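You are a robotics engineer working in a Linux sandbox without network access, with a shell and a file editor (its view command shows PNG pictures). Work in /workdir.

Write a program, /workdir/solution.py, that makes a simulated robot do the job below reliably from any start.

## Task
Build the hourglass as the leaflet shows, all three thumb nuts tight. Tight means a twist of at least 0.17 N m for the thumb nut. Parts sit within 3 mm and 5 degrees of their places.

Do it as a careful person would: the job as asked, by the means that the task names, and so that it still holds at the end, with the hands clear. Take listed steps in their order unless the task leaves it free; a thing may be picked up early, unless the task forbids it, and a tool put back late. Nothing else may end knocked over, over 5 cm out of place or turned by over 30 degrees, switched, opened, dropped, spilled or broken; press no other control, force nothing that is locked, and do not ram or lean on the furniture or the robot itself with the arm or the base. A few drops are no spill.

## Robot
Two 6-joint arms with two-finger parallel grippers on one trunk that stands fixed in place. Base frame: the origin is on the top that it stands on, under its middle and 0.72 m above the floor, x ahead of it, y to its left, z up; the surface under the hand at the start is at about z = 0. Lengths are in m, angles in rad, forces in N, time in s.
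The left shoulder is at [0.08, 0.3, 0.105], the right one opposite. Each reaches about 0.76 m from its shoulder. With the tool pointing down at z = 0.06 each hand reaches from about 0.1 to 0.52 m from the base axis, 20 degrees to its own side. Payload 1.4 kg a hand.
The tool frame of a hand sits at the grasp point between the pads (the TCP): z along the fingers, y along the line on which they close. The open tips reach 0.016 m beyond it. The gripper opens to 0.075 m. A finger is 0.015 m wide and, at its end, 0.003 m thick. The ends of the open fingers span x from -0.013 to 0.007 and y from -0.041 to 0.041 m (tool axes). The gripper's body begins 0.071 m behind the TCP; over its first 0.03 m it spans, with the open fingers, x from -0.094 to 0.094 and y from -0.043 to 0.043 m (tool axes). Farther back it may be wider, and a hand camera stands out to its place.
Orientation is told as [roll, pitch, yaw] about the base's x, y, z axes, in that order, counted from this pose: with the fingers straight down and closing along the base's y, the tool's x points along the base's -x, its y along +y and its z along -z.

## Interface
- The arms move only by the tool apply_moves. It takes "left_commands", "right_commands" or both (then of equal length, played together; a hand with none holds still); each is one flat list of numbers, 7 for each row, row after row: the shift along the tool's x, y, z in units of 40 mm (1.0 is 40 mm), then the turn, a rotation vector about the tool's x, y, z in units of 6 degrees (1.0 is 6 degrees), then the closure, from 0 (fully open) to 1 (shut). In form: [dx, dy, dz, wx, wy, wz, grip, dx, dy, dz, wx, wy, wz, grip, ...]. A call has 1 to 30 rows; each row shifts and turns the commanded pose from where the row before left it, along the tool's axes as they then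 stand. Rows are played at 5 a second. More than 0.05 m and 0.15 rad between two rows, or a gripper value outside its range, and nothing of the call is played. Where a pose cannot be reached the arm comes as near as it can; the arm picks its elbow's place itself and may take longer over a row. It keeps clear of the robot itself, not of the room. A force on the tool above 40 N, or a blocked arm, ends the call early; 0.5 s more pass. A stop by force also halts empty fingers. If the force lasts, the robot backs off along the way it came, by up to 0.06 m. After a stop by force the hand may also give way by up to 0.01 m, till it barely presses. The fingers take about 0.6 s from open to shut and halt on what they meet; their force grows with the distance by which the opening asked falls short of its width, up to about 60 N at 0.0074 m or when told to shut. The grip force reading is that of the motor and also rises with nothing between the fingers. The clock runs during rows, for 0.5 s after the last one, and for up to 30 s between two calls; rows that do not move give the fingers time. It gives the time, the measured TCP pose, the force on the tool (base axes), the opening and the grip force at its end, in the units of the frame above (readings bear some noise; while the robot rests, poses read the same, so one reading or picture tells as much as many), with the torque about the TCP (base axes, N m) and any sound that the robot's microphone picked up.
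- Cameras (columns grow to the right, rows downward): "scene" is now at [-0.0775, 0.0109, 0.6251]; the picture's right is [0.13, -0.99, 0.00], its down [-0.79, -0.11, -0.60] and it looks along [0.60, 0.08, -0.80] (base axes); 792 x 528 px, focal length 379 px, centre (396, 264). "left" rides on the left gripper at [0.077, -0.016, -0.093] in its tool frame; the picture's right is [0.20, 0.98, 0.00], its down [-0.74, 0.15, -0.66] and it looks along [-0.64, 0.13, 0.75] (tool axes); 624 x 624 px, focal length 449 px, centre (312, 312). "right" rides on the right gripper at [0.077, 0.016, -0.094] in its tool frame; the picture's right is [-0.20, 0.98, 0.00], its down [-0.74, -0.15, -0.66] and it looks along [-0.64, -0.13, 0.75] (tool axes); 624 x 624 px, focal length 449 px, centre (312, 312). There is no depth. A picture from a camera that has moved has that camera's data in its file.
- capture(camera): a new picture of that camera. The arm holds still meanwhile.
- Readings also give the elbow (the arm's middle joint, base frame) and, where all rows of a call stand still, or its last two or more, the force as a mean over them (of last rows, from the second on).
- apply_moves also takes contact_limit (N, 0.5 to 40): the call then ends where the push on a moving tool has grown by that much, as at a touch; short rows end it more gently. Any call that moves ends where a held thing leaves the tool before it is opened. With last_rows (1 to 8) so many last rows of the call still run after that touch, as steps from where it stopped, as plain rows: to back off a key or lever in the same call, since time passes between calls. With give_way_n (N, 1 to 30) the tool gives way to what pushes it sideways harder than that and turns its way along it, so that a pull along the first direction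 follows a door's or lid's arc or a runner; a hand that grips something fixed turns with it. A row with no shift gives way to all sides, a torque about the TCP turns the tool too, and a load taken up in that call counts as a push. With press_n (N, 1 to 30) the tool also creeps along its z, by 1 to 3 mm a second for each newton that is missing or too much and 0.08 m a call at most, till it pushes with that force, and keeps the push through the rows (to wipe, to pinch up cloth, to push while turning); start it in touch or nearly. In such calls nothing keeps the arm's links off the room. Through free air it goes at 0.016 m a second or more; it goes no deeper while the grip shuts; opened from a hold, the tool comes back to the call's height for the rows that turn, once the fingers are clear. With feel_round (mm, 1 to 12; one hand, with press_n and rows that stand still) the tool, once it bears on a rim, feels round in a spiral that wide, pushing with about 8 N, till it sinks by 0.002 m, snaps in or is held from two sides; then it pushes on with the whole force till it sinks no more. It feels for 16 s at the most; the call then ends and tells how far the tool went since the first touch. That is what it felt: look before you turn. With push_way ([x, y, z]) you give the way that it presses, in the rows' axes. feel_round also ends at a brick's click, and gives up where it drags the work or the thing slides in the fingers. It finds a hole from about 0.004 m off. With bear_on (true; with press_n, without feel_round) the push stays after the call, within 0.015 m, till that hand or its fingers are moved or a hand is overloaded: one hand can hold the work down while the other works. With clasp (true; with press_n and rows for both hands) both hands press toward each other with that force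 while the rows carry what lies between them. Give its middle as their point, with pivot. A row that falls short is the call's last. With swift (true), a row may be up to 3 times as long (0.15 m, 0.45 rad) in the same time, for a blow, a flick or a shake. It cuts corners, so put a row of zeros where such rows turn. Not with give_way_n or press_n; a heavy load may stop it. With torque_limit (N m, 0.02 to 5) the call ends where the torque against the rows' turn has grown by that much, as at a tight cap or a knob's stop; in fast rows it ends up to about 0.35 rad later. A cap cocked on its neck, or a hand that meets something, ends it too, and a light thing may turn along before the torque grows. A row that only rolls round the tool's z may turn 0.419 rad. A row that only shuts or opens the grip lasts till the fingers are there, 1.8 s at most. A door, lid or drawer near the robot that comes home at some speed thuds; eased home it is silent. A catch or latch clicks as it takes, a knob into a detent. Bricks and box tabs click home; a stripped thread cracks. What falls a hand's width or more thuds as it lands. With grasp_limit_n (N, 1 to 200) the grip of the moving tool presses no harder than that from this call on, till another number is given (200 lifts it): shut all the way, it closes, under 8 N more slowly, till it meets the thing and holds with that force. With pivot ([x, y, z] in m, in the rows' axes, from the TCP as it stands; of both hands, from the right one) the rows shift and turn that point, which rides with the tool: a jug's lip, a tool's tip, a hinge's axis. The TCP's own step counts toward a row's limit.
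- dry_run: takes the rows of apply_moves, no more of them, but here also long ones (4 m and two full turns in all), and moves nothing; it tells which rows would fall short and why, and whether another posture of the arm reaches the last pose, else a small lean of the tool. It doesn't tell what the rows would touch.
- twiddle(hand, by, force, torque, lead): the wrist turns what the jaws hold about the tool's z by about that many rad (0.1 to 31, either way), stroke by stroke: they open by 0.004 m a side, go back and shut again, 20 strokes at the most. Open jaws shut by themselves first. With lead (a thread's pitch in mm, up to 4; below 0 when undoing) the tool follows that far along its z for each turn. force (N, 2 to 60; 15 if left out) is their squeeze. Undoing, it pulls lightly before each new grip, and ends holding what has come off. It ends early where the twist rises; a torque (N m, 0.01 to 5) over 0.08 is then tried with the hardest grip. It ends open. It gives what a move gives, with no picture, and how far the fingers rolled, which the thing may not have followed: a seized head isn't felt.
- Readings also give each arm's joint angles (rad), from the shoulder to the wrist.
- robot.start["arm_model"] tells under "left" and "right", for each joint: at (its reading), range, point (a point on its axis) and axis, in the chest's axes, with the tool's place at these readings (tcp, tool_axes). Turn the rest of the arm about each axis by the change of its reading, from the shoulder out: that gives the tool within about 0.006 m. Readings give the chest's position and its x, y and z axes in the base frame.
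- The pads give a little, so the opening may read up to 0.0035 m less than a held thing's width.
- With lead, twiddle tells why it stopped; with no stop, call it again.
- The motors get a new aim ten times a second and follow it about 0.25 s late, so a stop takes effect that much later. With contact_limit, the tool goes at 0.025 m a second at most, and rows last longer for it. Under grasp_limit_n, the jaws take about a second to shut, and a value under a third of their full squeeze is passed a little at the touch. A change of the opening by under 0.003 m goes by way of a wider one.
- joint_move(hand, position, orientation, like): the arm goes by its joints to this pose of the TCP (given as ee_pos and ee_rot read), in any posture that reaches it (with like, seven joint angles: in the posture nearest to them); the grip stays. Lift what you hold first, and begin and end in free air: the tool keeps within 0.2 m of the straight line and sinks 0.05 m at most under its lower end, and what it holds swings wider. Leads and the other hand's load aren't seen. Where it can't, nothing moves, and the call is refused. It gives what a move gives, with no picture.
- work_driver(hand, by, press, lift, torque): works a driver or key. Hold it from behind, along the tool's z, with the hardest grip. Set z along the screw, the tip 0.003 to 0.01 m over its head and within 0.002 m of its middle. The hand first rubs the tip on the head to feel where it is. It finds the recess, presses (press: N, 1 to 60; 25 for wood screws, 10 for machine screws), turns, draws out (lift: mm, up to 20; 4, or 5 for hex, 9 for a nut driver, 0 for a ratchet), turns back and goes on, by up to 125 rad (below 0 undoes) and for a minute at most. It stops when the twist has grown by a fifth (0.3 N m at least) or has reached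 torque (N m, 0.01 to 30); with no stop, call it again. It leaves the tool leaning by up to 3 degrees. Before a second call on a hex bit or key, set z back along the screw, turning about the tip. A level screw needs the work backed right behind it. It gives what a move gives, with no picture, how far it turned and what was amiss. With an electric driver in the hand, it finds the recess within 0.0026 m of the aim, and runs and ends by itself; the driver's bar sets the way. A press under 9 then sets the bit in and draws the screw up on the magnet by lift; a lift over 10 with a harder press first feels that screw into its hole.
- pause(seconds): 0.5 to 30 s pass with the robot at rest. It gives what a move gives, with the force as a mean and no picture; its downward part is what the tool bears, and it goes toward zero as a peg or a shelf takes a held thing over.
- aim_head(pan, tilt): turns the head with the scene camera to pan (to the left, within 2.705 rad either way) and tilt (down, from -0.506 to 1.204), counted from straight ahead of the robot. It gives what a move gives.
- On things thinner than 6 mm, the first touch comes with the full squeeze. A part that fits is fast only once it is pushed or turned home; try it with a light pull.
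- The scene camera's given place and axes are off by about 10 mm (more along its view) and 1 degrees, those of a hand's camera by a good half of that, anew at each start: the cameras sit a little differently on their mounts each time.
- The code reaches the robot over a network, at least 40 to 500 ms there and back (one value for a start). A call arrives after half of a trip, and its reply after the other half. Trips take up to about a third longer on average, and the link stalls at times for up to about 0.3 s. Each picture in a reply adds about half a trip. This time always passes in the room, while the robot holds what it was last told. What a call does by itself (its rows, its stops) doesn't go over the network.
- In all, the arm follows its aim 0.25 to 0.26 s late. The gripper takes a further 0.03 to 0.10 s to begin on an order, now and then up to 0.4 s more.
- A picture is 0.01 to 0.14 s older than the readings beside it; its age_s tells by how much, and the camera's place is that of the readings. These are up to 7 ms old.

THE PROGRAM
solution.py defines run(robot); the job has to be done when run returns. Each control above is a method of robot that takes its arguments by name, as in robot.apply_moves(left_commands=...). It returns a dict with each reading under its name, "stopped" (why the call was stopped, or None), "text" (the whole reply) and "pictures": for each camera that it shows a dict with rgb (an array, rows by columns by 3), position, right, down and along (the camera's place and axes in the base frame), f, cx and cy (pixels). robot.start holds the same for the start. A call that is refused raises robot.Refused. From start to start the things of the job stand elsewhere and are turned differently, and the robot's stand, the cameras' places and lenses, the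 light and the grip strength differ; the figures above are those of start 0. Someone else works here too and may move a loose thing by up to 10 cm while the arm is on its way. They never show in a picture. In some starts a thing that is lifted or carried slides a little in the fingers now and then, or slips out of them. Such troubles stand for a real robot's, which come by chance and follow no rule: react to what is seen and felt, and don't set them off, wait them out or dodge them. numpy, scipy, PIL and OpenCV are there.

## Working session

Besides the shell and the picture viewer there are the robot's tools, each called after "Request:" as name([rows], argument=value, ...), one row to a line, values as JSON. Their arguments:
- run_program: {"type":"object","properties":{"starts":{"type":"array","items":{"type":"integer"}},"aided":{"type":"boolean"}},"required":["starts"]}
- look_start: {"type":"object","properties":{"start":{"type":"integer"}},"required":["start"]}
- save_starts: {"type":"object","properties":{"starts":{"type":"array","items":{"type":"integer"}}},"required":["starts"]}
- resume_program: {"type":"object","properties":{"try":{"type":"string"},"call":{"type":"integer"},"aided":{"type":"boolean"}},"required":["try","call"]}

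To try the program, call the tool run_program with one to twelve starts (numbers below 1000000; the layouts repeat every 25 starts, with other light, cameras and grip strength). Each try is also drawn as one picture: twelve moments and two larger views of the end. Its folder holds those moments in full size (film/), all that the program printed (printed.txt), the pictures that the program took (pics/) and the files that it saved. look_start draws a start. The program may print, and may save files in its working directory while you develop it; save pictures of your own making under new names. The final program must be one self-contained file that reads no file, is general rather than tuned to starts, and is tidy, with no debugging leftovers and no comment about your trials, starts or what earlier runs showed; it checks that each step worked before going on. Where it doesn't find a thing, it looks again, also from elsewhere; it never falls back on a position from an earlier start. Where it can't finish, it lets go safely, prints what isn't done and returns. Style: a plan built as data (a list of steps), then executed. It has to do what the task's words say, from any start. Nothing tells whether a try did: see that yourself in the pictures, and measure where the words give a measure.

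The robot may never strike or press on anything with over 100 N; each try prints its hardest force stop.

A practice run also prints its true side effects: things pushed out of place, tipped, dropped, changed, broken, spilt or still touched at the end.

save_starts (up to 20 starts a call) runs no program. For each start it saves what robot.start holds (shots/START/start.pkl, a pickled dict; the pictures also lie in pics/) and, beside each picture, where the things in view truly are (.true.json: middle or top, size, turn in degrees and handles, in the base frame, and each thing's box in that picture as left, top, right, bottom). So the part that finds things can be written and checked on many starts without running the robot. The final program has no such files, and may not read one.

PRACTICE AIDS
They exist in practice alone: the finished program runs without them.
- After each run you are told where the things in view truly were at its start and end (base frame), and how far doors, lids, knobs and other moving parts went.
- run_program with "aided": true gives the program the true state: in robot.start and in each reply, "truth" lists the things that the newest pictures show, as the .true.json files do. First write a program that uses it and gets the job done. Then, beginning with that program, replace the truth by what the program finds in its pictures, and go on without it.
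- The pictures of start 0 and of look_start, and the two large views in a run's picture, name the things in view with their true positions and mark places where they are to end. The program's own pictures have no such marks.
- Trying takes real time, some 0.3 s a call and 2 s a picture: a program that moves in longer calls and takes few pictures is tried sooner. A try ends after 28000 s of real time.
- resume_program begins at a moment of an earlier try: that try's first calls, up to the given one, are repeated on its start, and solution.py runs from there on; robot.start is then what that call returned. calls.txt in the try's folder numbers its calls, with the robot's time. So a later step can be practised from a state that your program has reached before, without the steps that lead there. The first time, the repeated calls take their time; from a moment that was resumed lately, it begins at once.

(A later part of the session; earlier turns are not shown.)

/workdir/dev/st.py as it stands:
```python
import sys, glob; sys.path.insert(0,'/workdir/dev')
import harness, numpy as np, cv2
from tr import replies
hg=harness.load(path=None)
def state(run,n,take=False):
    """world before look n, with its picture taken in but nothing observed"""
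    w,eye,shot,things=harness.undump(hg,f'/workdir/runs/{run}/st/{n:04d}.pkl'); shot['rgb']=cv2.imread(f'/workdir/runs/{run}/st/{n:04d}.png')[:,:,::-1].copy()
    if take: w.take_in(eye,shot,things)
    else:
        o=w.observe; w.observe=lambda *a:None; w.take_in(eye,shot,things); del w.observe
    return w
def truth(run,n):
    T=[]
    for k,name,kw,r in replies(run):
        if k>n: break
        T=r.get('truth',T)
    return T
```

```bash
cd /workdir; cat src/90_scout.py src/92_skills.py src/95_plan.py
```

```text
# ---------------------------------------------------------------- scouting

CLEAR_RAYS = unit(np.array([[0, -0.28, 1], [0, -0.52, 1], [-0.4, -0.45, 1], [0.4, -0.45, 1]]))
SEARCH_ORDER = (FOOT, TOP, LEAFLET, COLUMN, BOARD, BULB, CORK, COLLAR, NUT)
PARKED = np.array([0.0, -0.15, 1.3, 1.45, 0.0, 0.0])


class Scout:
    """Brings the cameras to where they can see what is needed."""

    def __init__(self, world, movers):
        self.world, self.movers = world, movers
        self.parked, self.calibrated = set(), set()

    def lift_hands(self):
        self.world.take_in("scene", self.world.robot.start["pictures"]["scene"])
        self.comb(SEARCH_ORDER[:3])
        for mover in self.movers.values():
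            mover.rise()

    def survey(self):
        """Finds the parts, first with the head's camera and then from nearer by."""
        world = self.world
        self.sweep_head(SEARCH_ORDER[:6], (0.7, -0.7))
        for mover in self.movers.values():
            self.park(mover)
        self.sweep_head(SEARCH_ORDER, (-0.55, 0.1, 0.7))
        if not world.foot.found:
            self.search(FOOT)
        mover = self.nearest(world.foot.middle)
        self.ready(mover)
        for thing in world.found():
            if thing.found and not thing.seen_near and thing.shape not in SCENERY:
                if norm(thing.middle - mover.arm.base) < 0.75:
                    self.view(mover, thing.middle, 0.3, thing)
                    self.comb(SEARCH_ORDER)

    def nearest(self, point):
        return min(self.movers.values(), key=lambda mover: norm(point - mover.arm.base))

    def ready(self, mover):
        """Clears the other arm away, and learns this one's errors if they are not known."""
        for other in self.movers.values():
            if other is not mover:
                self.park(other)
        self.parked.discard(mover)
        eyes = []
        for views in range(8 * (mover not in self.calibrated)):
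            self.view(mover, self.world.foot.middle, 0.3, self.world.foot, eyes)
            self.comb(SEARCH_ORDER)
            if views >= 2 and mover.arm.knows_tips and self.world.sees(self.world.foot):
                self.calibrated.add(mover)
                break
            if not self.world.foot.found:
                break
        if mover not in self.calibrated:
            raise Trouble("the hand's camera doesn't make out the foot")

    def park(self, mover):
        """Folds an arm up and turns it aside."""
        if mover in self.parked:
            return
        postures = np.tile(PARKED, (14, 1))
        postures[:, 0] = mover.arm.sign * np.arange(14) * 0.11
        clear = mover.room().clearance(postures)
        mover.travel(postures[(clear + 10 * MM * abs(postures[:, 0])).argmax()])
        self.parked.add(mover)

    def glance(self, point):
        """Looks at a point with the head's camera."""
        way = point - self.world.head.pose[:3, 3]
        self.world.robot.aim_head(pan=float(heading(way)),
                                  tilt=float(min(np.arctan2(-way[2], norm(way[:2])), 1.2)))
        self.world.look("scene")

    def sweep_head(self, shapes, pans, fallen=False):
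        for pan in pans:
            self.world.robot.aim_head(pan=pan, tilt=0.9)
            self.world.look("scene")
            self.comb(shapes, fallen)

    def comb(self, shapes, fallen=False, around=None):
        """Forgets what is not where it was, and searches the last picture for these shapes."""
        world = self.world
        for thing in world.found():
            if thing.parent is world.base and (thing.misses > min(thing.sightings - 1, 1)
                                               or world.is_double(thing)):
                world.forget(thing)
        for shape in shapes:
            columns = [thing.middle for thing in world.loose(COLUMN)]
            if shape is not BOARD:
                world.discover(shape, around=around)
            elif columns:
                world.discover(shape, around=np.median(columns, 0))
            if fallen or shape is BULB and world.pictures > 3:
                world.discover(shape, True, around)

    def view(self, mover, point, distance, thing=None, eyes=None):
        """Looks at a point with a hand's camera, from elsewhere than the eyes listed."""
        arm, eyes = mover.arm, [] if eyes is None else eyes
        axes, spots, sizes = np.indices((len(HAND_AXES), len(CLEAR_RAYS), 3)).reshape(3, -1)
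        cameras, scales = (HAND_AXES @ arm.camera.local)[axes], 1.3 ** sizes
        rays = dot(cameras[:, :3, :3], CLEAR_RAYS[spots, None])
        cameras[:, :3, 3] = point - rays * distance * scales[:, None]
        postures, spare = arm.solve(cameras @ inverse(arm.camera.local))
        costs = (6 * scales + 2 * norm((postures - arm.joints) * LEVERS) + 8 * (rays[:, 2] + 0.75) ** 2
                 + 2 * (spots > 0) + np.where(spare > 0.08, 0, np.inf))
        for eye in eyes:
            costs += 9 * np.exp(-norm(rays - unit(point - eye)) / 0.4)
        best = costs.argsort()[:250]
        best = best[np.isfinite(costs[best])]
        if not len(best):
            return
        gap = None if arm.knows_tips else FULL_GAP
        clear = mover.room(gap).clearance(postures[best])
        wanted = 20 * MM if mover in self.calibrated else 45 * MM
        costs = costs[best] + 1000 * np.maximum(wanted - clear, 0)
        for other in self.world.found():
            for solid in other.shape.solids if other is not thing else ():
                local = carry(inverse(other.pose), np.vstack([point, cameras[best, :3, 3]]))
                costs += 4 * solid.crosses(local[0], local[1:], 8 * MM)
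        self.parked.discard(mover)
        mover.travel(postures[best[costs.argmin()]], gap)
        self.world.look(arm.side)
        eyes.append(arm.camera.pose[:3, 3])

    def search(self, shape, around=None):
        """Looks until one more thing of this shape is found: by the head, then by the hands."""
        world = self.world
        wanted = len(world.loose(shape)) + 1
        for mover in self.movers.values():
            self.park(mover)
        for pan in ([] if around is None else [heading(around)]) + [0.7, 0.1, -0.55, 1.2]:
            self.sweep_head([shape], [pan], fallen=True)
            if len(world.loose(shape)) >= wanted:
                return
        spots = [np.array([x, y, 0.0]) for x in (0.15, 0.38, 0.6) for y in (-0.4, -0.15, 0.1, 0.35)]
        if around is not None:
            spots = 2 * [around] + sorted(spots, key=lambda spot: norm(spot - around))
        eyes = []
        for spot in spots:
            if world.in_reach(spot[None])[0]:
                mover = self.nearest(spot)
                if world.foot.found:
                    self.ready(mover)
                self.view(mover, spot, 0.33, eyes=eyes)
                self.comb([shape], fallen=True)
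                if len(world.loose(shape)) >= wanted:
                    return
        raise Trouble(f"a {shape.name} is nowhere to be seen")
# ------------------------------------------------------------------ skills

LINE_UP_GAP = 4 * MM
SECOND_TRIES = np.array([0, 0, 1.3, -1.3, 2.6, -2.6]) * MM   # along the camera's view


class Builder:
    """The skills that the steps of the plan call on."""

    def __init__(self, robot):
        self.world = World(robot)
        self.movers = {side: Mover(self.world, arm) for side, arm in self.world.arms.items()}
        self.scout = Scout(self.world, self.movers)
        self.grip = None

    def holder(self):
        return next((mover for mover in self.movers.values() if mover.arm.held), None)

    def lift_hands(self, _):
        self.scout.lift_hands()

    def survey(self, _):
        self.scout.survey()

    # Taking hold

    def fetch(self, seat):
        """Ends with a part for the seat in a hand; gives that hand's mover."""
        world = self.world
        if self.holder():
            return self.holder()
        if not world.loose(seat.shape):
            self.scout.search(seat.shape)
        pick = choose_pick(world, world.loose(seat.shape), seat)
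        if np.isinf(pick.cost):
            raise Trouble(f"no {seat.shape.name} can be taken as it lies")
        mover = self.movers[pick.arm.side]
        self.scout.ready(mover)
        self.take(mover, pick.part, pick.grip, pick.approach)
        return mover

    def take(self, mover, part, grip, approach):
        world, arm = self.world, mover.arm
        mover.travel(approach.postures[0], grip.opening)
        tool = turn(Z, approach.spin) @ grip.tool
        for height in (18 * MM, 0.0):
            self.sight(mover, part)
            room = Room(world, arm, grip.opening, touched=[part])
            way = shift(z=np.linspace(height + 20 * MM, 0, 4)) @ part.pose @ tool
            postures, spare = arm.solve(way)
            if (spare.min() < 0 or room.clearance(postures).min() < -2 * MM
                    or norm((way[0, :3, 3] - arm.pose[:3, 3])[:2]) > 15 * MM):
                raise Trouble(f"the {part.shape.name} lies otherwise than it seemed")
            goal = shift(z=height) @ part.pose @ tool
            mover.glide(shift(z=1.5 * MM) @ goal, GENTLE if height else SLOW)
            mover.settle(goal, goal[:3, 3], tolerance(1.5, 1.2 + height / MM / 6, 2.5, 4))
        world.look(arm.side, [part])
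        goal = part.pose @ tool
        mover.settle(goal, goal[:3, 3], tolerance(1.5, 1.2, 2.5, 4))
        mover.shut(grip.force)
        if abs(arm.gap - grip.width) > 5 * MM:
            mover.open_to(grip.opening)
            part.loosen(3 * part.leeway())
            raise Trouble(f"the fingers did not close on the {part.shape.name}")
        self.note_hold(arm, part, inverse(tool))
        self.grip = grip
        mover.glide(shift(z=40 * MM) @ arm.pose, GENTLE / 2)
        self.check_hold(mover)

    @staticmethod
    def note_hold(arm, part, meant):
        """The jaws have centred the part between them and squared it to their pads."""
        part.attach(arm)
        part.loosen(part.leeway() * [0.5, 12, 0.5, 4, 0.7, 4])
        square = np.r_[0, 0, 0, unit(cross(part.local[:3, 2], np.eye(3)[Y]))]
        centred = twist_about(PAD - part.local[:3, 3])[Y]
        part.measure(arm, meant, np.outer(square, square) / DEG ** 2
                     + np.outer(centred, centred) / (0.5 * MM) ** 2)
        arm.held = part

    def sight(self, mover, part):
        """Makes sure with the hand's camera that a loose part is still there."""
        world = self.world
        world.look(mover.arm.side)
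        if not world.sees(part):
            place = part.middle
            world.forget(part)
            self.scout.comb([part.shape], fallen=True, around=place)
            if not part.found:
                mover.withdraw()
                self.scout.search(part.shape, place)
            raise Trouble(f"the {part.shape.name} was not where it had been seen")

    def check_hold(self, mover, others=None):
        """Makes sure that the part is still in the fingers, and sees how it sits in them."""
        arm, part = mover.arm, mover.arm.held
        if arm.gap < self.grip.width / 2 + 2 * MM:
            arm.held = None
            self.world.forget(part)
            raise Trouble(f"the {part.shape.name} has slipped out of the fingers")
        part.loosen(0.1 * part.leeway())
        self.world.look(arm.side, others and [*others, part])

    # Putting in place

    def place_of(self, seat):
        """The seat's pose, in line with the part that it mates with."""
        pose = self.world.foot.pose @ seat.pose
        for mate in self.world.assembly():
            if mate.shape is seat.mate:
                pose[:2, 3] = (mate.pose @ shift(z=mate.shape.height))[:2, 3]
        return pose

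    def landing(self, mover, seat):
        arm, part = mover.arm, mover.arm.held
        return cheapest(seat_approaches(self.world, arm, part, part.local, arm.gap + 8 * MM, seat,
                                        seat_spins(part.shape)))

    def bring(self, mover, seat):
        """Carries the held part to the seat and lowers it there."""
        world, arm, part = self.world, mover.arm, mover.arm.held
        approach = self.landing(mover, seat)
        if np.isinf(approach.cost):
            raise Trouble(f"the {part.shape.name} can't be fitted as it is held")
        foot_was = world.foot.pose
        mover.travel(approach.postures[0])
        self.check_hold(mover)
        if not world.sees(world.foot):
            self.scout.glance(world.foot.middle)
        if world.foot.misses or norm((world.foot.pose - foot_was)[:3, 3]) > 8 * MM:
            raise Trouble("the foot is not where it had been seen")

        def tools(way):
            shifts = shift(*world.foot.pose[:3, :3] @ np.reshape(way, (-1, 3)).T)
            return shifts @ self.place_of(seat) @ turn(Z, approach.spin) @ inverse(part.local)

        over = seat.entry + LINE_UP_GAP
        before = approach.way[approach.way[:, 2] > over + 3 * MM]
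        mover.glide(tools(np.vstack([before, UP * (over + MM)])), GENTLE / 2)
        if seat.entry:
            self.enter(mover, seat, approach.spin)
        end = approach.way[-1] + UP * MM
        if self.height_over(part, seat) > end[2] + 1.5 * MM and seat.shape is not NUT:
            mover.glide(tools(end), GENTLE / 2, free=False)
        if self.height_over(part, seat) > end[2] + 5 * MM and seat.shape is not NUT:
            raise Trouble(f"the {part.shape.name} doesn't go down")

    def height_over(self, part, seat):
        return (part.pose - self.place_of(seat))[2, 3]

    def enter(self, mover, seat, spin):
        """Lines the part up over its rod or hole and dips it, until it goes on."""
        arm, part = mover.arm, mover.arm.held
        for aside in SECOND_TRIES:
            fall = self.line_up(mover, seat, spin, aside)
            depth = self.height_over(part, seat) - seat.entry + 6 * MM
            mover.follow(arm.joints + [[0, depth / fall, 0, 0, 0, 0]], SLOW / 2, free=False)
            if self.height_over(part, seat) < seat.entry - 3 * MM:
                return
            mover.follow(arm.joints - [[0, 8 * MM / fall, 0, 0, 0, 0]], SLOW, free=False)
        raise Trouble(f"the {part.shape.name} doesn't go on")

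    def line_up(self, mover, seat, spin, aside):
        """Puts the part on the arc by which the shoulder alone will lower it into place.

        Gives how far it falls for each radian of the shoulder.
        """
        world, arm, part = self.world, mover.arm, mover.arm.held
        for last in (False, False, False, False, True):
            self.check_hold(mover, world.assembly())
            mouth = shift(z=seat.entry) @ self.place_of(seat) @ turn(Z, spin)
            arc = (twist_about(mouth[:3, 3]) @ arm.twists)[:3, 1]
            view = unit((mouth - arm.camera.pose)[:3, 3] * [1, 1, 0])
            goal = shift(*arc / arc[2] * LINE_UP_GAP + aside * view) @ mouth
            along_arc = np.eye(6)
            along_arc[:2, 2] = -arc[:2] / arc[2]
            scale = tolerance(0.4, 2.0, 2.0, 0.6 if part.shape is TOP else 8) @ along_arc
            if last or norm(scale @ twist_to(goal, part.pose)) < 1.3:
                return -arc[2]
            mover.settle(goal @ inverse(part.local), goal[:3, 3], scale)

    def release(self, mover, seat):
        """Lets the part go where it is; it should come to rest on the seat."""
        world, part = self.world, mover.arm.held
        mover.open_to(min(self.grip.width + 12 * MM, self.grip.opening))
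        mover.arm.held = None
        part.attach(world.foot)
        rest = turn(Z, heading(part.local[:3, 0]))
        rest[:3, 3] = *part.local[:2, 3], seat.pose[2, 3]
        if seat.slides:
            rest[:2, 3] = seat.pose[:2, 3]
        part.put(world.foot, rest, doubt(1.2, 1.5, 1.2, 1))
        mover.withdraw()
        return part

    def locate(self, mover, part):
        """Looks at a part on the foot, from elsewhere too if need be."""
        world, eyes = self.world, [mover.arm.camera.pose[:3, 3]]
        world.look(mover.arm.side)
        for _ in range(3):
            if not world.sees(part):
                self.scout.view(mover, part.middle, 0.2, part, eyes)
        if not world.sees(part):
            world.forget(part)
            raise Trouble(f"the {part.shape.name} is not to be seen in its place")

    @staticmethod
    def sits(part, seat):
        off = twist_to(part.local, seat.pose)
        return norm(off[:2]) < 2.5 * MM and abs(off[2]) < 2.5 * MM and lean(part.local) < 4 * DEG

    def fit(self, seat):
        """Fetches a part, puts it on its seat and checks it there."""
        mover = self.fetch(seat)
        self.bring(mover, seat)
        part = self.release(mover, seat)
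        self.locate(mover, part)
        if not self.sits(part, seat):
            raise Trouble(f"the {part.shape.name} doesn't sit right")
        part.fitted = True

    def slide_in(self, seat):
        """Sets a cork ring down on the foot and slides it into the recess.

        The hand is too wide to hold the ring over the recess, between the rods.
        """
        world = self.world
        ring = next((cork for cork in world.loose(CORK) if cork.parent is world.foot), None)
        if ring is None:
            if not world.loose(CORK):
                self.scout.search(CORK)
            gaps = [in_gap(rod) for rod in RODS]
            gap = min(gaps, key=self.cost_of_gap)
            mover = self.fetch(gap)
            self.bring(mover, gap)
            ring = self.release(mover, gap)
            self.locate(mover, ring)
        for _ in range(8):
            if self.sits(ring, seat):
                ring.fitted = True
                return
            mover = self.push(ring, self.place_of(seat)[:3, 3])
            self.locate(mover, ring)
        raise Trouble("the cork ring doesn't drop into the recess")

    def cost_of_gap(self, gap):
        """How hard it is to set a cork ring down in this gap and to push it on from there."""
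        world, mover = self.world, self.holder()
        cost = min(pushes(world, arm, world.foot, self.place_of(gap)[:3, 3], world.foot.middle)[0]
                   for arm in world.arms.values())
        if mover:
            return cost + self.landing(mover, gap).cost
        return cost + choose_pick(world, world.loose(CORK), gap).cost

    def push(self, ring, goal):
        """Pushes a ring on the foot a stretch toward the goal; gives the mover that did."""
        world, start = self.world, ring.pose[:3, 3]
        options = {mover: pushes(world, mover.arm, ring, start, goal)
                   for mover in self.movers.values()}
        mover = min(options, key=lambda mover: options[mover][0])
        cost, tool = options[mover]
        if np.isinf(cost):
            raise Trouble("the fingers can't get behind the cork ring")
        self.scout.ready(mover)
        arm, way, left = mover.arm, unit((goal - start) * [1, 1, 0]), norm((goal - start)[:2])
        length = left + 4 * MM if left < 20 * MM else min(left - 12 * MM, 21 * MM)
        behind = shift(*-4 * MM * way) @ tool
        off = twist_to(behind, arm.pose)
        if norm(off[:3]) > 15 * MM or norm(off[3:]) > 0.15:
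            mover.withdraw()
            above = shift(*-10 * MM * way + 18 * MM * UP) @ behind
            mover.travel(arm.solve(above)[0], 0.0)
            world.look(arm.side)
        mover.glide(shift(z=MM) @ behind, SLOW)
        mover.settle(behind, behind[:3, 3], tolerance(0.8, 1.0, 3, 3))
        mover.glide(shift(*length * way) @ tool, SLOW / 2)
        moved = np.clip(dot((arm.pose - tool)[:3, 3], way), 0, left)
        rest = shift(*moved * way) @ ring.pose
        rest[2, 3] = RECESS_FLOOR + 2 * MM if left - moved < 4 * MM else FOOT_HEIGHT
        ring.put(world.foot, inverse(world.foot.pose) @ shift(*rest[:3, 3]),
                 doubt(2.5, 2.5, 4) if left - moved < 8 * MM else doubt(2.5, 0.3, 0.3))
        mover.glide(shift(*-4 * MM * way) @ arm.pose, SLOW)
        return mover

    def screw_on(self, seat):
        """Sets a thumb nut on its rod and turns it, stroke by stroke, until it is tight."""
        world = self.world
        mover = self.fetch(seat)
        self.bring(mover, seat)
        arm, nut = mover.arm, mover.arm.held
        mover.open_to(self.grip.opening)
        arm.held = None
        nut.attach(world.foot)
        nut.put(world.foot, shift(*seat.pose[:2, 3], nut.local[2, 3]), doubt(0.4, 1, 1))
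        nut.fitted = True
        grip, spins = stroke(world, arm, nut)
        turned = 0
        while turned < 8 * 2 * np.pi:
            spin = heading(arm.pose[:3, 1]) - np.pi / 2
            back = np.linspace(spins[0] - wrap(spins[0] - spin - 1.5) - 1.5, spins[0], 12)[1:]
            mover.glide(shift(*nut.pose[:3, 3] + 4 * MM * UP) @ turn(Z, back) @ grip.tool, FAST)
            nut.loosen(doubt(0.1, 0.5, 0.2))
            world.look(arm.side, [world.foot, world.top, nut])
            axis = shift(*(world.foot.pose @ seat.pose)[:2, 3], max(nut.pose[2, 3], NUT_LEVEL))
            tools = axis @ turn(Z, spins) @ grip.tool
            mover.glide(tools[0], SLOW)
            mover.settle(tools[0], axis[:3, 3], tolerance(1.2, 1.2, 3, 5))
            mover.shut(grip.force)
            mover.glide(tools[1:], FAST, free=False)
            turned += spins[0] - spins[-1]
            LOG('stroke', turned, nut.local[2, 3], mover.lag(), mover.reading[arm.side + "_ft_torque"], mover.reading[arm.side + "_wrist_force"], arm.gap)
            mover.open_to(grip.opening)
        mover.withdraw()

    # When something has gone wrong

    def recover(self):
        for mover in self.movers.values():
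            if mover not in self.scout.parked:
                mover.withdraw()

    def let_go(self):
        for mover in self.movers.values():
            self.scout.park(mover)
# -------------------------------------------------------------------- plan

TRIES = 6


@dataclass
class Step:
    title: str
    skill: object
    seat: Seat = None


def for_each_rod(title, skill, shape, level):
    return [Step(f"{title} {rod + 1}", skill, on_rod(shape, rod, level)) for rod in range(3)]


PLAN = [
    Step("lift the hands clear", Builder.lift_hands),
    Step("find the parts", Builder.survey),
    Step("lay a cork ring in the foot's recess", Builder.slide_in, between_rods(CORK, 5 * MM)),
    Step("stand the bulb in the ring", Builder.fit, between_rods(BULB, CORK.height, mate=CORK)),
    Step("put the other cork ring on the bulb", Builder.fit,
         from_above(CORK, 0, 0, UPPER_RING_LEVEL, 10 * MM, mate=BULB)),
    *for_each_rod("put a collar on rod", Builder.fit, COLLAR, FOOT_HEIGHT),
    *for_each_rod("put a column on rod", Builder.fit, COLUMN, COLUMN_LEVEL),
    Step("put the marble top on", Builder.fit,
         from_above(TOP, 0, 0, TOP_LEVEL, ROD_TOP - TOP_LEVEL)),
    *for_each_rod("screw a thumb nut tight on rod", Builder.screw_on, NUT, NUT_LEVEL),
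]


def attempt(builder, step):
    """Does the step, again after a trouble; raises the last trouble if no try works."""
    for tries_left in reversed(range(TRIES)):
        try:
            return step.skill(builder, step.seat)
        except Trouble as trouble:
            if not tries_left:
                raise
            print(f"  {trouble}; trying again")
            builder.recover()


def run(robot):
    builder, pending = Builder(robot), list(PLAN)
    try:
        while pending:
            attempt(builder, pending[0])
            pending.pop(0)
        print("The hourglass is built.")
    except (Trouble, robot.Refused) as trouble:
        print(f"Stopped: {trouble}. Not done: {'; '.join(step.title for step in pending)}.")
    builder.let_go()
```

```bash
cd /workdir; cat dev/harness.py dev/build.py dev/mock.py solution.py dev/ck.py dev/ed.py; ls runs; df -h /workdir | tail -1
```

```text
"""development harness: tracing, checkpoints, truth comparison"""
import os; os.environ.setdefault('OMP_NUM_THREADS','1'); os.environ.setdefault('OPENBLAS_NUM_THREADS','1')
import sys, types, pickle, time, traceback, functools, io, linecache, builtins
sys.path.insert(0,'/workdir/dev')
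import numpy as np, cv2
import build, draw
np.set_printoptions(precision=3,suppress=True,linewidth=220)
def load(src=None,path='hg_src.py'):
    src=src or build.source()
    if path: open(path,'w').write(src)
    hg=types.ModuleType('hg'); sys.modules['hg']=hg
    linecache.cache['hg.py']=(len(src),None,src.splitlines(True),'hg.py')
    exec(compile(src,'hg.py','exec'),hg.__dict__); hg.LOG=lambda *a:None; return hg
def shared(hg):
    return {k:v for k,v in vars(hg).items() if isinstance(v,hg.Shape)}
def dump(hg,obj,path,robot):
    ids={id(v):k for k,v in shared(hg).items()}
    class P(pickle.Pickler):
        def persistent_id(s,o):
            if o is robot: return 'robot'
            if isinstance(o,hg.Picture): return 'none'
            return ids.get(id(o))
    P(open(path,'wb')).dump(obj)
def undump(hg,path,robot=None):
    class U(pickle.Unpickler):
        def persistent_load(s,k): return robot if k=='robot' else None if k=='none' else getattr(hg,k)
    return U(open(path,'rb')).load()
def short(a):
    if isinstance(a,np.ndarray):
        if a.shape==(4,4): return 'P'+str((a[:3,3]*1000).round(1))
        return str(a) if a.size<8 else 'arr%s'%(a.shape,)
    if hasattr(a,'cost'): return '<%.1f %s>'%(a.cost,'' if getattr(a,'grip',None) is None else '%s %s tilt %.0f'%(a.arm.side,(a.part.middle*1000).round(),np.degrees(np.arctan2(a.grip.tool[0,2],-a.grip.tool[2,2]))))
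    if hasattr(a,'shape') and hasattr(a.shape,'name'): return a.shape.name.split()[-1]
    if hasattr(a,'name'): return a.name.split()[-1]
    if hasattr(a,'side'): return a.side
    if hasattr(a,'arm'): return a.arm.side
    if isinstance(a,(float,np.floating)): return '%.4g'%a
    if isinstance(a,(list,tuple)): return '['+','.join(short(x) for x in a[:6])+']'
    if isinstance(a,(int,str,bool,np.bool_,type(None))): return str(a)
    return type(a).__name__
class Spy:
    def __init__(s,robot,out):
        s.r=robot; s.start=robot.start; s.Refused=robot.Refused; s.n=0; s.t=robot.start['time_s']; s.out=out; s.depth=0
        s.truth=robot.start.get('truth'); s.pics=0; s.replies=open('replies.pkl','wb'); s.shot=None
    def log(s,*a): print('%4d %6.1f %s'%(s.n,s.t,' '*s.depth)+' '.join(x if isinstance(x,str) else short(x) for x in a),file=s.out,flush=True)
    def __getattr__(s,name):
        f=getattr(s.r,name)
        def call(**kw):
            try: r=f(**kw)
            except s.Refused as e:
                s.log('REFUSED',name,str(e)[:300]); raise
            if name!='dry_run': s.n+=1
            s.t=r.get('time_s',s.t); s.truth=r.get('truth',s.truth); s.last=r
            pickle.dump((s.n,name,kw,{k:v for k,v in r.items() if k!='pictures'}),s.replies); s.replies.flush()
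            if r.get('stopped'): s.log('STOPPED',name,r['stopped'])
            for l in r.get('text','').split('\n'):
                if 'heard' in l or 'short' in l: s.log('TEXT',l[:200])
            return r
        return call
TRACE={'Builder':None,'Scout':None,'Mover':['travel','settle','withdraw','shut','open_to','restart','glide'],'World':['forget']}
QUIET={'holder','fetch','ready','landing','cost_of_gap','check_hold','sight','fit','place_of','height_over','nearest','sits','note_hold','comb','park'}
def instrument(hg,spy,pics=True):
    from lay import true_pose
    hg.LOG=spy.log
    hg.print=lambda *a:(spy.log('PRINT',*a), builtins.print(a[0][:160]) if not a[0].startswith('  ') else None)
    def wrap(owner,name):
        f=getattr(owner,name); meth=isinstance(owner,type)
        @functools.wraps(f)
        def g(*a,**k):
            args=' '.join(short(x) for x in a[meth:]); leaf=meth and owner.__name__ in ('Mover','World') or not meth
            if not leaf: spy.log(name,args)
            spy.depth+=1; c=time.process_time(); n=spy.n; r='EXC'
            try:
                r=f(*a,**k); return r
            finally:
                spy.depth-=1
                if leaf: spy.log(name,args,'->',short(r),'calls %d cpu %.1f'%(spy.n-n,time.process_time()-c),*(['gap %.1f'%(a[0].arm.gap*1000)] if name=='shut' else []))
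        setattr(owner,name,g)
    for cn,names in TRACE.items():
        c=getattr(hg,cn)
        for n in names or [n for n,v in vars(c).items() if isinstance(v,types.FunctionType) and n[0]!='_' and n not in QUIET]:
            if hasattr(c,n): wrap(c,n)
    for n in ('choose_pick','stroke'):
        if hasattr(hg,n): wrap(hg,n)
    def err(w,t):
        T=[x for x in spy.truth or [] if x['name'].replace('faux ','')==t.shape.name]
        if not T: return ''
        m=t.middle; x=min(T,key=lambda x:np.linalg.norm(np.array(x['centre'])-m))
        if t.shape in hg.SCENERY: e=(t.pose[:3,3]-true_pose(hg,x,t.shape)[:3,3])*1000
        else: e=(m-x['centre'])*1000
        return '(%.0f,%.0f,%.0f%s)'%(*e,' t%.0f/%.0f'%(np.degrees(hg.lean(t.pose)),x['tilt']) if x['tilt']>1.5 or hg.lean(t.pose)>.03 else '')
    take_in=hg.World.take_in; discover=hg.World.discover; observe=hg.World.observe; res={}
    def obs(w,t,*a):
        res[t]=r=observe(w,t,*a); return r
    hg.World.observe=obs
    def ti(w,eye,shot,things=None):
        res.clear(); c=time.process_time()
        if pics: dump(hg,(w,eye,{k:v for k,v in shot.items() if k!='rgb'},things),'st/%04d.pkl'%spy.n,spy); cv2.imwrite('st/%04d.png'%spy.n,shot['rgb'][:,:,::-1])
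        take_in(w,eye,shot,things)
        spy.log('look',eye,'cpu %.1f'%(time.process_time()-c),*['%s%s%s'%('' if r else '!',short(t)[:4],err(w,t)) for t,r in res.items() if r is not None and t.found],
                *['held?'+err(w,a.held) for a in w.arms.values() if a.held and res.get(a.held,1) is None])
        if pics: cv2.imwrite('ov/%04d.jpg'%spy.n,draw.overlay(hg,w),[1,88])
    hg.World.take_in=ti
    def di(w,shape,*a,**k):
        was=set(w.found()); c=time.process_time(); discover(w,shape,*a,**k); new=[t for t in w.found() if t not in was]
        if new or time.process_time()-c>1: spy.log('discover',shape,*a,'cpu %.1f'%(time.process_time()-c),*['%s%s'%((t.middle*1000).round(),err(w,t)) for t in new])
    hg.World.discover=di
    attempt=hg.attempt
    def at(builder,step):
        spy.builder=builder; k=next(i for i,s in enumerate(hg.FULL) if s is step)
        def act(b,seat):
            dump(hg,(builder,k,spy.n),'ck/%04d_%d.pkl'%(spy.n,k),spy); spy.log('=== step',k,step.title); spy.step=k
            return getattr(builder,step.skill.__name__)(seat)
        return attempt(builder,hg.Step(step.title,act,step.seat))
    hg.attempt=at; hg.FULL=list(hg.PLAN)
def run(robot,hg=None,pics=True,steps=None,after=None):
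    hg=hg or load()
    for d in ('st','ov','ck'): os.makedirs(d,exist_ok=True)
    spy=Spy(robot,open('trace.txt','w')); instrument(hg,spy,pics); spy.step=-1
    if steps is not None: hg.PLAN=[hg.FULL[i] for i in steps]
    try:
        if robot.start['time_s']>1:
            b,k,spy.n=undump(hg,open('/workdir/dev/resume.txt').read().strip(),spy)
            hg.PLAN=[s for s in hg.PLAN if any(s is f for f in hg.FULL[k:])]
            hg.Builder.__new__=lambda c,*a:b; hg.Builder.__init__=lambda *a:None
        hg.run(spy)
        if after: after(hg,spy)
    except Exception:
        spy.log(traceback.format_exc()); print(traceback.format_exc()[-700:])
    n=sum('PRINT   ' in l for l in open('trace.txt'))
    print('step',spy.step,'calls',spy.n,'t %.0f'%spy.t,'cpu %.0f'%time.process_time(),'retries',n)
import glob, sys, os, shutil
def source(): return '\n\n'.join(open(f).read().rstrip('\n')+'\n' for f in sorted(glob.glob('/workdir/src/*.py')))
def module():
    open('/workdir/build/hg.py','w').write(source()); sys.path.insert(0,'/workdir/build'); import hg; return hg
"""kinematic mock of the robot with ideal vision: logic checks only.  python3 dev/mock.py layout"""
import sys, os; sys.path.insert(0,'/workdir/dev')
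import harness, numpy as np
from lay import LAY, true_pose
k=int(sys.argv[1]); d='/workdir/tmp/mock/%d'%k; os.system('rm -rf '+d); os.makedirs(d); os.chdir(d)
hg=harness.load(); from hg import *
import pickle
rng=np.random.default_rng(k+int(os.environ.get('SEED',0)))
class T:
    def __init__(s,shape,pose): s.shape,s.pose=shape,pose; s.on=None
class A: pass
class Mock:
    class Refused(Exception): pass
    def __init__(s):
        st=pickle.load(open('/workdir/shots/%d/start.pkl'%k,'rb')); s.t=0
        s.things=[T(sh,true_pose(hg,x,sh)) for x in LAY[k%25] for sh in set(INVENTORY) if sh.name==x['name'].replace('faux ','')]
        s.foot=next(t for t in s.things if t.shape is FOOT); s.arms={}; s.w=World(type('R',(),{'start':st}))
        for side,a in s.w.arms.items():
            m=s.arms[side]=A(); m.a=a; m.motors=a.motors.copy(); m.cmd=a.tool_at(a.motors); m.bias=rng.normal(size=6)*OFFSET_DOUBT*.8; m.gap=.075; m.held=None
            m.cam=nudge(a.mount,rng.normal(size=6)*doubt(4,4,.3,.3)); m.fr=FRICTION*rng.uniform(.7,1.3,6)
        s.cam0=st['pictures']['scene']; s.pan0,s.tilt0=s.pan,s.tilt=st['head pan, tilt']; s.camerr=rng.normal(size=6)*doubt(5,10,.5,.5); s.worst={}
        s.start=s.reply('scene')
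    def tool(s,m): return m.a.tool_at(m.motors+m.bias)
    def reply(s,eye=None):
        r={'stopped':None,'time_s':s.t,'text':'','pictures':{}}
        for side,m in s.arms.items():
            P=m.a.tool_at(m.motors); R=(P@inverse(POINT_DOWN))[:3,:3]
            r.update({side+'_ee_pos':P[:3,3].tolist(),side+'_ee_rot':[np.arctan2(R[2,1],R[2,2]),-np.arcsin(R[2,0]),np.arctan2(R[1,0],R[0,0])],side+'_finger_gap':m.gap,
                      side+'_ft_torque':[0,0,0],side+'_wrist_force':[0,0,0],side+'_joint angles':[0]*7})
        r['truth']=[{'name':t.shape.name,'centre':(t.pose@shift(z=t.shape.height/2))[:3,3],'yaw':0,'tilt':np.degrees(lean(t.pose))} for t in s.things if t.shape not in SCENERY]
        if eye:
            if eye=='scene':
                c=s.cam0; P=camera_pose(c['position'],[c['right'],c['down'],c['along']]); H=lambda p,t:shift(-.04,0,.6)@turn(Z,p)@turn(Y,t)
                P=H(s.pan,s.tilt)@inverse(H(s.pan0,s.tilt0))@P; s.eye=P@nudge(np.eye(4),s.camerr); f,W,Hh=379,792,528
            else: m=s.arms[eye]; P=m.a.tool_at(m.motors)@m.a.mount; s.eye=s.tool(m)@m.cam; f,W,Hh=449,624,624; s.hand=m
            r['pictures'][eye]=dict(position=P[:3,3],right=P[:3,0],down=P[:3,1],along=P[:3,2],f=f,cx=W/2,cy=Hh/2,size=(W,Hh))
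        return r
    def capture(s,camera): s.t+=.4; return s.reply(camera)
    def aim_head(s,pan,tilt): s.pan,s.tilt=pan,tilt; s.t+=1; return s.reply()
    def pause(s,seconds): s.t+=seconds; return s.reply()
    def drop(s,t):
        L=inverse(s.foot.pose)@t.pose; xy=L[:2,3]; rod=RODS[norm(RODS-xy).argmin()]; z=0; upright=lean(t.pose)<.6
        if t.shape in (COLLAR,COLUMN,NUT) and norm(rod-xy)<.005: xy=rod; z={COLLAR:.018,COLUMN:.043,NUT:min(.179,t.pose[2,3]) if t.on else .179}[t.shape]; t.on=True
        elif norm(xy)<.005: xy=0*xy; z={CORK:.155 if L[2,3]>.1 else .013,BULB:.013,TOP:.161}[t.shape]
        elif norm(xy)<.067: z=.018
        if upright:
            if abs(t.pose[2,3]-z)>.006: spy_log('MOCK fall %s %.0f mm'%(t.shape.name,(t.pose[2,3]-z)*1000))
            t.pose=s.foot.pose@shift(*xy,z)@turn(Z,heading(L[:3,0]))
    def apply_moves(s,**kw):
        s.t+=.9
        for side,m in s.arms.items():
            for row in np.reshape(kw.get(side+'_commands',[]),(-1,7)):
                if norm(row[:3])*.04>.05 or norm(row[3:6])*6*DEG>.15: raise s.Refused('row too long')
                s.t+=.2; m.cmd=m.cmd@nudge(np.eye(4),np.r_[row[:3]*.04,row[3:6]*6*DEG]); aim,spare=m.a.solve(m.cmd)
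                if spare<-.02: spy_log('MOCK unreachable',aim)
                m.motors=np.clip(m.motors,aim-m.fr*rng.uniform(.93,1.07,6),aim+m.fr*rng.uniform(.93,1.07,6)); tool=s.tool(m); gap=.075*(1-row[6])
                if m.held:
                    t=m.held
                    if t.shape is NUT and t.on:
                        spin=heading(tool[:3,1]); t.pose[2,3]=max(.173,t.pose[2,3]+wrap(spin-m.spin)/(2*np.pi)*MM); m.spin=spin
                    else: t.pose=tool@m.inhand
                    if gap>m.gap+.001: s.drop(t); m.held=None
                if not m.held:
                    if gap<m.gap-.001:
                        for t in s.things:
                            if t.shape in GRIPS:
                                w=GRIPS[t.shape][0].width; L=inverse(tool)@t.pose; pad=(inverse(L)@shift(*PAD))[:3,3]
                                off=norm(pad[:2])-(.0415 if t.shape is TOP else 0)
                                if gap<w<m.gap and abs(off)<.012 and -.002<pad[2]<t.shape.height+.008:
                                    if t.shape is not TOP and not (t.shape is NUT and t.on): t.pose=shift(*-tool[:3,1]*(L@shift(z=pad[2]))[1,3])@t.pose
                                    m.held=t; m.inhand=inverse(tool)@t.pose; m.gap=w-.001; m.spin=heading(tool[:3,1])
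                    if not m.held: m.gap=gap
                if m.gap<.002:
                    for t in s.things:
                        if t.shape is CORK and abs(t.pose[2,3]-.018)<1e-4:
                            P=carry(tool,SHUT_FINGERS); v=(t.pose[:3,3]-P[P[:,2]<.03])[:,:2]
                            if len(v) and norm(v).min()<.02:
                                u=v[norm(v).argmin()]; t.pose[:2,3]+=unit(u)*(.02-norm(u))
                                if norm((t.pose-s.foot.pose)[:2,3])<.003: t.pose[:3,3]=*s.foot.pose[:2,3],.013
                fr=link_frames(m.a.base,m.motors+m.bias)
                for t in s.things:
                    if t is m.held: continue
                    B=balls_of(t.shape,t.pose)
                    for name,link,local,solid in m.a.body(m.gap):
                        g=gap_to_balls(solid,(fr[link]@local)[None],B)[0]
                        if g<-.001 and not (name=='tip' and t.shape is not FOOT): spy_log('MOCK touch',name,t.shape.name,'%.1f'%(g*1000))
        return s.reply()
def spy_log(*a): hg.LOG(*a)
M=Mock()
def pic(s,shot): s.size=np.array(shot['size']); s.focal=shot['f']; s.centre=np.array([shot['cx'],shot['cy']])-.5
hg.Picture.__init__=pic; hg.World.learn_table_tone=lambda s:None
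def aligned(t,pose):
    P=inverse(M.eye)@t.pose; per={FOOT:120*DEG,TOP:120*DEG,BOARD:np.pi,LEAFLET:2*np.pi}.get(t.shape); a=heading((inverse(P)@pose)[:3,0])
    return P@turn(Z,a if per is None else per*round(a/per))
def fit(s,pose,cov):
    if len(s.outline(pose)[0])<8: return Sighting(pose)
    C=[inverse(M.hand.cam)] if s.shape is OPEN_FINGERS else [aligned(t,pose) for t in M.things if t.shape is s.shape]
    miss=Sighting(pose,s.outline(pose)[3],.1,0)
    if not C: return miss
    P=min(C,key=lambda P:norm((P-pose)[:3,3])); e=twist_to(P,pose)
    if e@np.linalg.solve(cov+np.diag(doubt(1,1,1,1)**2),e)>30: return miss
    pts,ac,b,shown=s.outline(P)
    if len(pts)<8: return Sighting(pose)
    R=s.sensitivity(P,pts,ac); w=np.minimum(1,s.shape.spacing*s.picture.focal/pts[:,2]/4)/.36; w*=min(1,130/w.sum()); I=R.T@(w[:,None]*R)
    return Sighting(P,shown,.85,.5,I,.5*R.T@(np.sqrt(w)*rng.normal(size=len(w))))
hg.Matcher.fit=fit
def cand(s,shape,rests,table,tiles,size):
    out=[]
    for t in M.things:
        if t.shape is shape and len(tiles) and norm(tiles-t.pose[:2,3]).min()<size and not any(m.held is t for m in M.arms.values()):
            r=min(rests,key=lambda r:norm(r.pose[:3,2]-t.pose[:3,2]))
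            if norm(r.pose[:3,2]-t.pose[:3,2])<.4 and t.pose[2,3]<.04: out.append((inverse(M.eye)@t.pose,r))
    return out
hg.World.candidates=cand
harness.run(M,hg,pics=False,steps=eval(sys.argv[2]) if len(sys.argv)>2 else None)
import sys, os
sys.path.insert(0, '/workdir/dev')
import harness
def run(robot):
    k = int(os.getcwd().split('start')[-1])
    hg = harness.load(); hg.TRIES = 3
    steps = {1: range(8), 9: range(5), 26: [0, 1, 5, 6, 7, 8, 9, 10, 11, 12], 0: [0, 1, 5, 8, 6, 9, 7, 10, 11, 12]}[k]
    harness.run(robot, hg, steps=steps)
import sys, glob; sys.path.insert(0,'/workdir/dev')
import harness, numpy as np
hg=harness.load(path=None)
def ck(pattern):
    b,k,n=harness.undump(hg,sorted(glob.glob(pattern))[0]); return b
def why(room,joints):
    """clearance by part for one posture"""
    from hg import link_frames,carry,gap_to_balls,TOOL,OWN_BALLS,inverse,PADDING
    f=link_frames(room.arm.base,joints.reshape(-1,6)); out=[]
    for name,link,local,solid in room.parts:
        P=f[:,link]@local; c=carry(P,solid.corners); g={'ball':gap_to_balls(solid,P,room.balls[name])[0],'wall':(c@room.wall[:3]+room.wall[3]).min()}
        if link>1: g['table']=c[...,2].min()
        if link==TOOL:
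            for own,b in OWN_BALLS: g['own%d'%own]=gap_to_balls(solid,inverse(f[:,own])@P,b)[0]
        k=min(g,key=g.get)
        if g[k]<.012: out.append('%s/%s %.1f'%(name,k,g[k]*1000))
    return out
import glob
def sub(p,a,b):
    p=glob.glob('/workdir/src/'+p+'*')[0]; s=open(p).read(); assert s.count(a)==1,(p,s.count(a),a); open(p,'w').write(s.replace(a,b))
def cut(p,a,z,b):
    """replace from the start of a up to (not including) z"""
    p=glob.glob('/workdir/src/'+p+'*')[0]; s=open(p).read(); assert s.count(a)==1,(p,s.count(a),a); i=s.index(a); j=s.index(z,i+1) if z else len(s); open(p,'w').write(s[:i]+b+s[j:])
003_start0
004_start1
004_start4
004_start7
004_start8
005_start1
005_start9
006_start1
008_start1
008_start26
008_start9
009_start9
010_start1
010_start3
010_start9
011_start0
011_start1
011_start26
011_start9
/dev/vda        252G  2.5G   79G   4% /
```

```bash
cd /workdir; cat dev/bias.py; cat tmp/t12.py; cat dev/lay.py; grep -n "short" runs/011_start0/trace.txt | head; ls runs/011_start0; free -m
```

```text
"""depth bias of close fits against truth"""
import sys; sys.path.insert(0,'/workdir/dev')
from st import *; from hg import *
import glob,pickle,os
def collect(runs):
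    out=[]
    for run in runs:
        TT={}
        for k,name,kw,r in replies(run):
            if name=='capture': TT[k]=r.get('truth',[])
        last=None
        for f in sorted(glob.glob(f'/workdir/runs/{run}/st/*.pkl')):
            n=int(f[-8:-4]); w,eye,shot,things=harness.undump(hg,f)
            if eye=='scene' or not w.foot.found: continue
            cam=w.cameras[eye].pose; near=[t for t in w.found() if t.shape not in SCENERY+(FOOT,) and norm(t.middle-cam[:3,3])<.19 and t.seen_near]
            if not near or last is not None and norm(last-cam[:3,3])<.008: continue
            last=cam[:3,3]
            w=state(run,n,True); cam=w.camera.pose
            ref=[]
            for t in w.found():
                T=[x for x in TT[n] if x['name']==t.shape.name]
                if T:
                    x=min(T,key=lambda x:norm(t.middle-x['centre'])); t.truth=np.array(x['centre'])
                    if w.sees(t) and t.shape is FOOT: ref.append(t.middle-t.truth)
            for t in w.found():
                if t.shape not in SCENERY+(FOOT,) and norm(t.middle-cam[:3,3])<.19 and hasattr(t,'truth') and norm(t.middle-t.truth)<.012 and ref:
                    P=shift(*(t.truth+ref[0]-t.middle))@t.pose
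                    m=w.matcher(t.shape,t); 
                    if m.outline(inverse(cam)@P)[3]>.6: out.append((run,n,t.shape.name,inverse(cam)@P,m.screens,isinstance(t.parent,Arm),dict(f=w.picture.focal,cx=w.picture.centre[0]+.5,cy=w.picture.centre[1]+.5),w.picture.table_tone))
    return out
def evaluate(data,shape,verbose=False):
    E=[]
    for run,n,name,P,screens,held,shot,tone in data:
        if name!=shape.name: continue
        pic=Picture(dict(shot,rgb=cv2.imread(f'/workdir/runs/{run}/st/{n:04d}.png')[:,:,::-1].copy())); pic.table_tone=tone
        s=Matcher(pic,shape,screens).fit(P,np.diag(doubt(1.5,3,1,1)**2)); mid=shift(z=shape.height/2)
        a,b=(P@mid)[:3,3],(s.pose@mid)[:3,3]; E.append([(norm(b)/norm(a)-1)*100,s.support,held])
        if verbose: print(run,n,held,'%.1f%% sup %.2f'%tuple(E[-1][:2]))
    E=np.array(E); return ' | '.join('%s n=%d depth %.1f%% +-%.1f support %.2f min %.2f'%(l,len(e),e[:,0].mean(),e[:,0].std(),e[:,1].mean(),e[:,1].min()) for l,e in (('held',E[E[:,2]>0]),('rest',E[E[:,2]==0])) if len(e))
if __name__=='__main__':
    pickle.dump(collect(sys.argv[1:]),open('/workdir/tmp/bias.pkl','wb'))
import sys; sys.path.insert(0,'/workdir/dev')
from bias import *
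D=pickle.load(open('/workdir/tmp/bias.pkl','rb'))
def tube2(name,R,bore,H,b,tint,sp,crisp,inner=None):
    s=Shape(name,H*MM,R*MM,tint,sp*MM).lathe([(bore,0),(R-b,0),(R,b),(R,H-b),(R-b,H),(bore,H)])
    z=s.edges[:,0,2]; 
    if crisp&1: s.crisp|=(z<1e-6)|(z>H*MM-1e-6)
    if crisp&2: s.crisp|=(z>1e-6)&(z<H*MM-1e-6)
    i=b if inner is None else inner
    for z,up in ((i,-1),(H-i,1)): s.rim(bore*MM,z*MM,(0,up),(0,up),(0,0),sp*MM)
    return s
for s in (CORK,COLLAR,COLUMN,BULB): print(s.name,evaluate(D,s))
for bore,b,c in ((13,1,1),(13,1,2),(13,1,3),(12.5,1,1),(12.5,1,3),(12.5,.8,1),(12.5,1,0)): print('cork',bore,b,c,evaluate(D,tube2('cork ring',20,bore,12,b,'cork',4,c)))
for R,bore,b,c in ((10,3.3,.5,1),(10,3.3,.6,1),(10,3,.5,1),(10,3.3,.5,3),(9.8,3.3,.4,1)): print('collar',R,bore,b,c,evaluate(D,tube2('brass collar',R,bore,25,b,'brass',2.5,c,0)))
import sys; sys.path.insert(0,'/workdir/dev')
import pickle, numpy as np
LAY=pickle.load(open('/workdir/tmp/layouts.pkl','rb'))
def true_pose(hg,x,shape):
    c=np.array(x['centre'],float); yaw=np.radians(x['yaw']); tilt=np.radians(x['tilt'])
    if shape is hg.LEAFLET:
        P=hg.shift(c[0],c[1],0)@hg.turn(2,yaw)
        if P[:2,1]@c[:2]>0: P=P@hg.turn(2,np.pi)
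        return P@hg.shift(y=.0965)
    if shape in (hg.BOARD,hg.PLANT): return hg.shift(c[0],c[1],0)@hg.turn(2,yaw)
    if shape is hg.FOOT: yaw-=np.radians(30)
    return hg.shift(*c)@hg.turn(2,yaw)@hg.turn(1,tilt)@hg.shift(z=-shape.height/2)
def fill(hg,w,k):
    for x in LAY[k%25]:
        t=next((t for t in w.things if t.shape.name==x['name'].replace('faux ','') and not t.found),None)
        if t is not None: t.put(w.base,true_pose(hg,x,t.shape),hg.doubt(1,1,.1,.1)); t.seen_near=True
38:  24   79.6     TEXT left hand out of reach, approached as far as the arm can: row 7 (row 7: the arm would meet the robot's body; short by 0.009 m and 0.122 rad)
calls.txt
ck
film
film.png
hg_src.py
ov
pics
printed.txt
replies.pkl
solution.py
st
trace.txt
               total        used        free      shared  buff/cache   available
Mem:            3987         258        3832          13          41        3728
Swap:              0           0           0
```

```bash
cd /workdir; sed -i 's/for s in (CORK,COLLAR,COLUMN,BULB)/for s in (CORK,COLLAR)/' tmp/t12.py; timeout 500 python3 tmp/t12.py; cat dev/st.py dev/tr.py; grep -n "dry_run" runs/*/calls.txt | head -3; grep -n "dry_run" -r runs/*/solution.py | head
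```

```text
cork ring held n=10 depth 1.9% +-2.0 support 0.72 min 0.65 | rest n=11 depth 0.9% +-1.0 support 0.82 min 0.68
brass collar held n=12 depth 0.3% +-0.7 support 0.81 min 0.75 | rest n=13 depth -0.7% +-0.4 support 0.75 min 0.65
cork 13 1 1 held n=10 depth -0.8% +-0.9 support 0.80 min 0.75 | rest n=11 depth -0.5% +-0.4 support 0.88 min 0.78
cork 13 1 2 held n=10 depth -0.8% +-0.8 support 0.75 min 0.72 | rest n=11 depth -0.6% +-0.3 support 0.89 min 0.79
cork 13 1 3 held n=10 depth -0.9% +-0.9 support 0.77 min 0.71 | rest n=11 depth -0.6% +-0.3 support 0.88 min 0.80
cork 12.5 1 1 held n=10 depth -0.6% +-0.9 support 0.72 min 0.65 | rest n=11 depth -0.3% +-0.3 support 0.78 min 0.72
cork 12.5 1 3 held n=10 depth -0.7% +-0.8 support 0.69 min 0.63 | rest n=11 depth -0.4% +-0.2 support 0.79 min 0.74
cork 12.5 0.8 1 held n=10 depth -0.1% +-1.3 support 0.73 min 0.65 | rest n=11 depth 0.1% +-0.5 support 0.79 min 0.69
cork 12.5 1 0 held n=10 depth -0.1% +-0.7 support 0.70 min 0.62 | rest n=11 depth -0.1% +-0.5 support 0.78 min 0.71
collar 10 3.3 0.5 1 held n=12 depth 0.0% +-1.0 support 0.80 min 0.73 | rest n=13 depth -2.6% +-0.5 support 0.85 min 0.73
collar 10 3.3 0.6 1 held n=12 depth -0.5% +-0.8 support 0.79 min 0.72 | rest n=13 depth -2.8% +-0.4 support 0.85 min 0.71
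collar 10 3 0.5 1 held n=12 depth -0.1% +-1.0 support 0.80 min 0.73 | rest n=13 depth -2.4% +-0.5 support 0.83 min 0.74
collar 10 3.3 0.5 3 held n=12 depth -0.9% +-0.8 support 0.77 min 0.66 | rest n=13 depth -2.0% +-0.6 support 0.82 min 0.75
collar 9.8 3.3 0.4 1 held n=12 depth -0.3% +-0.8 support 0.79 min 0.73 | rest n=13 depth -3.6% +-1.1 support 0.79 min 0.69
import sys, glob; sys.path.insert(0,'/workdir/dev')
import harness, numpy as np, cv2
from tr import replies
hg=harness.load(path=None)
def state(run,n,take=False):
    """world before look n, with its picture taken in but nothing observed"""
    w,eye,shot,things=harness.undump(hg,f'/workdir/runs/{run}/st/{n:04d}.pkl'); shot['rgb']=cv2.imread(f'/workdir/runs/{run}/st/{n:04d}.png')[:,:,::-1].copy()
    if take: w.take_in(eye,shot,things)
    else:
        o=w.observe; w.observe=lambda *a:None; w.take_in(eye,shot,things); del w.observe
    return w
def truth(run,n):
    T=[]
    for k,name,kw,r in replies(run):
        if k>n: break
        T=r.get('truth',T)
    return T
"""truth of things by name over calls: python3 dev/tr.py run name from to"""
import sys,pickle
def replies(run):
    f=open(f'/workdir/runs/{run}/replies.pkl','rb')
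    while True:
        try: yield pickle.load(f)
        except EOFError: return
if __name__=='__main__':
    last=None
    for n,name,kw,r in replies(sys.argv[1]):
        if int(sys.argv[3])<=n<=int(sys.argv[4]):
            s=[(t['name'][-4:],t['centre'],t['yaw'],t['tilt']) for t in r.get('truth',[]) if any(k in t['name'] for k in sys.argv[2].split(','))]
            if s!=last: print(n,name,*s)
            last=s
runs/003_start0/calls.txt:10:10 14.1 s dry_run
runs/003_start0/solution.py:14:    t=time.time(); r=robot.dry_run(left_commands=[0,0,-1,0,0,0,0]*3); show('dry',r,t); print(r['text'])
```

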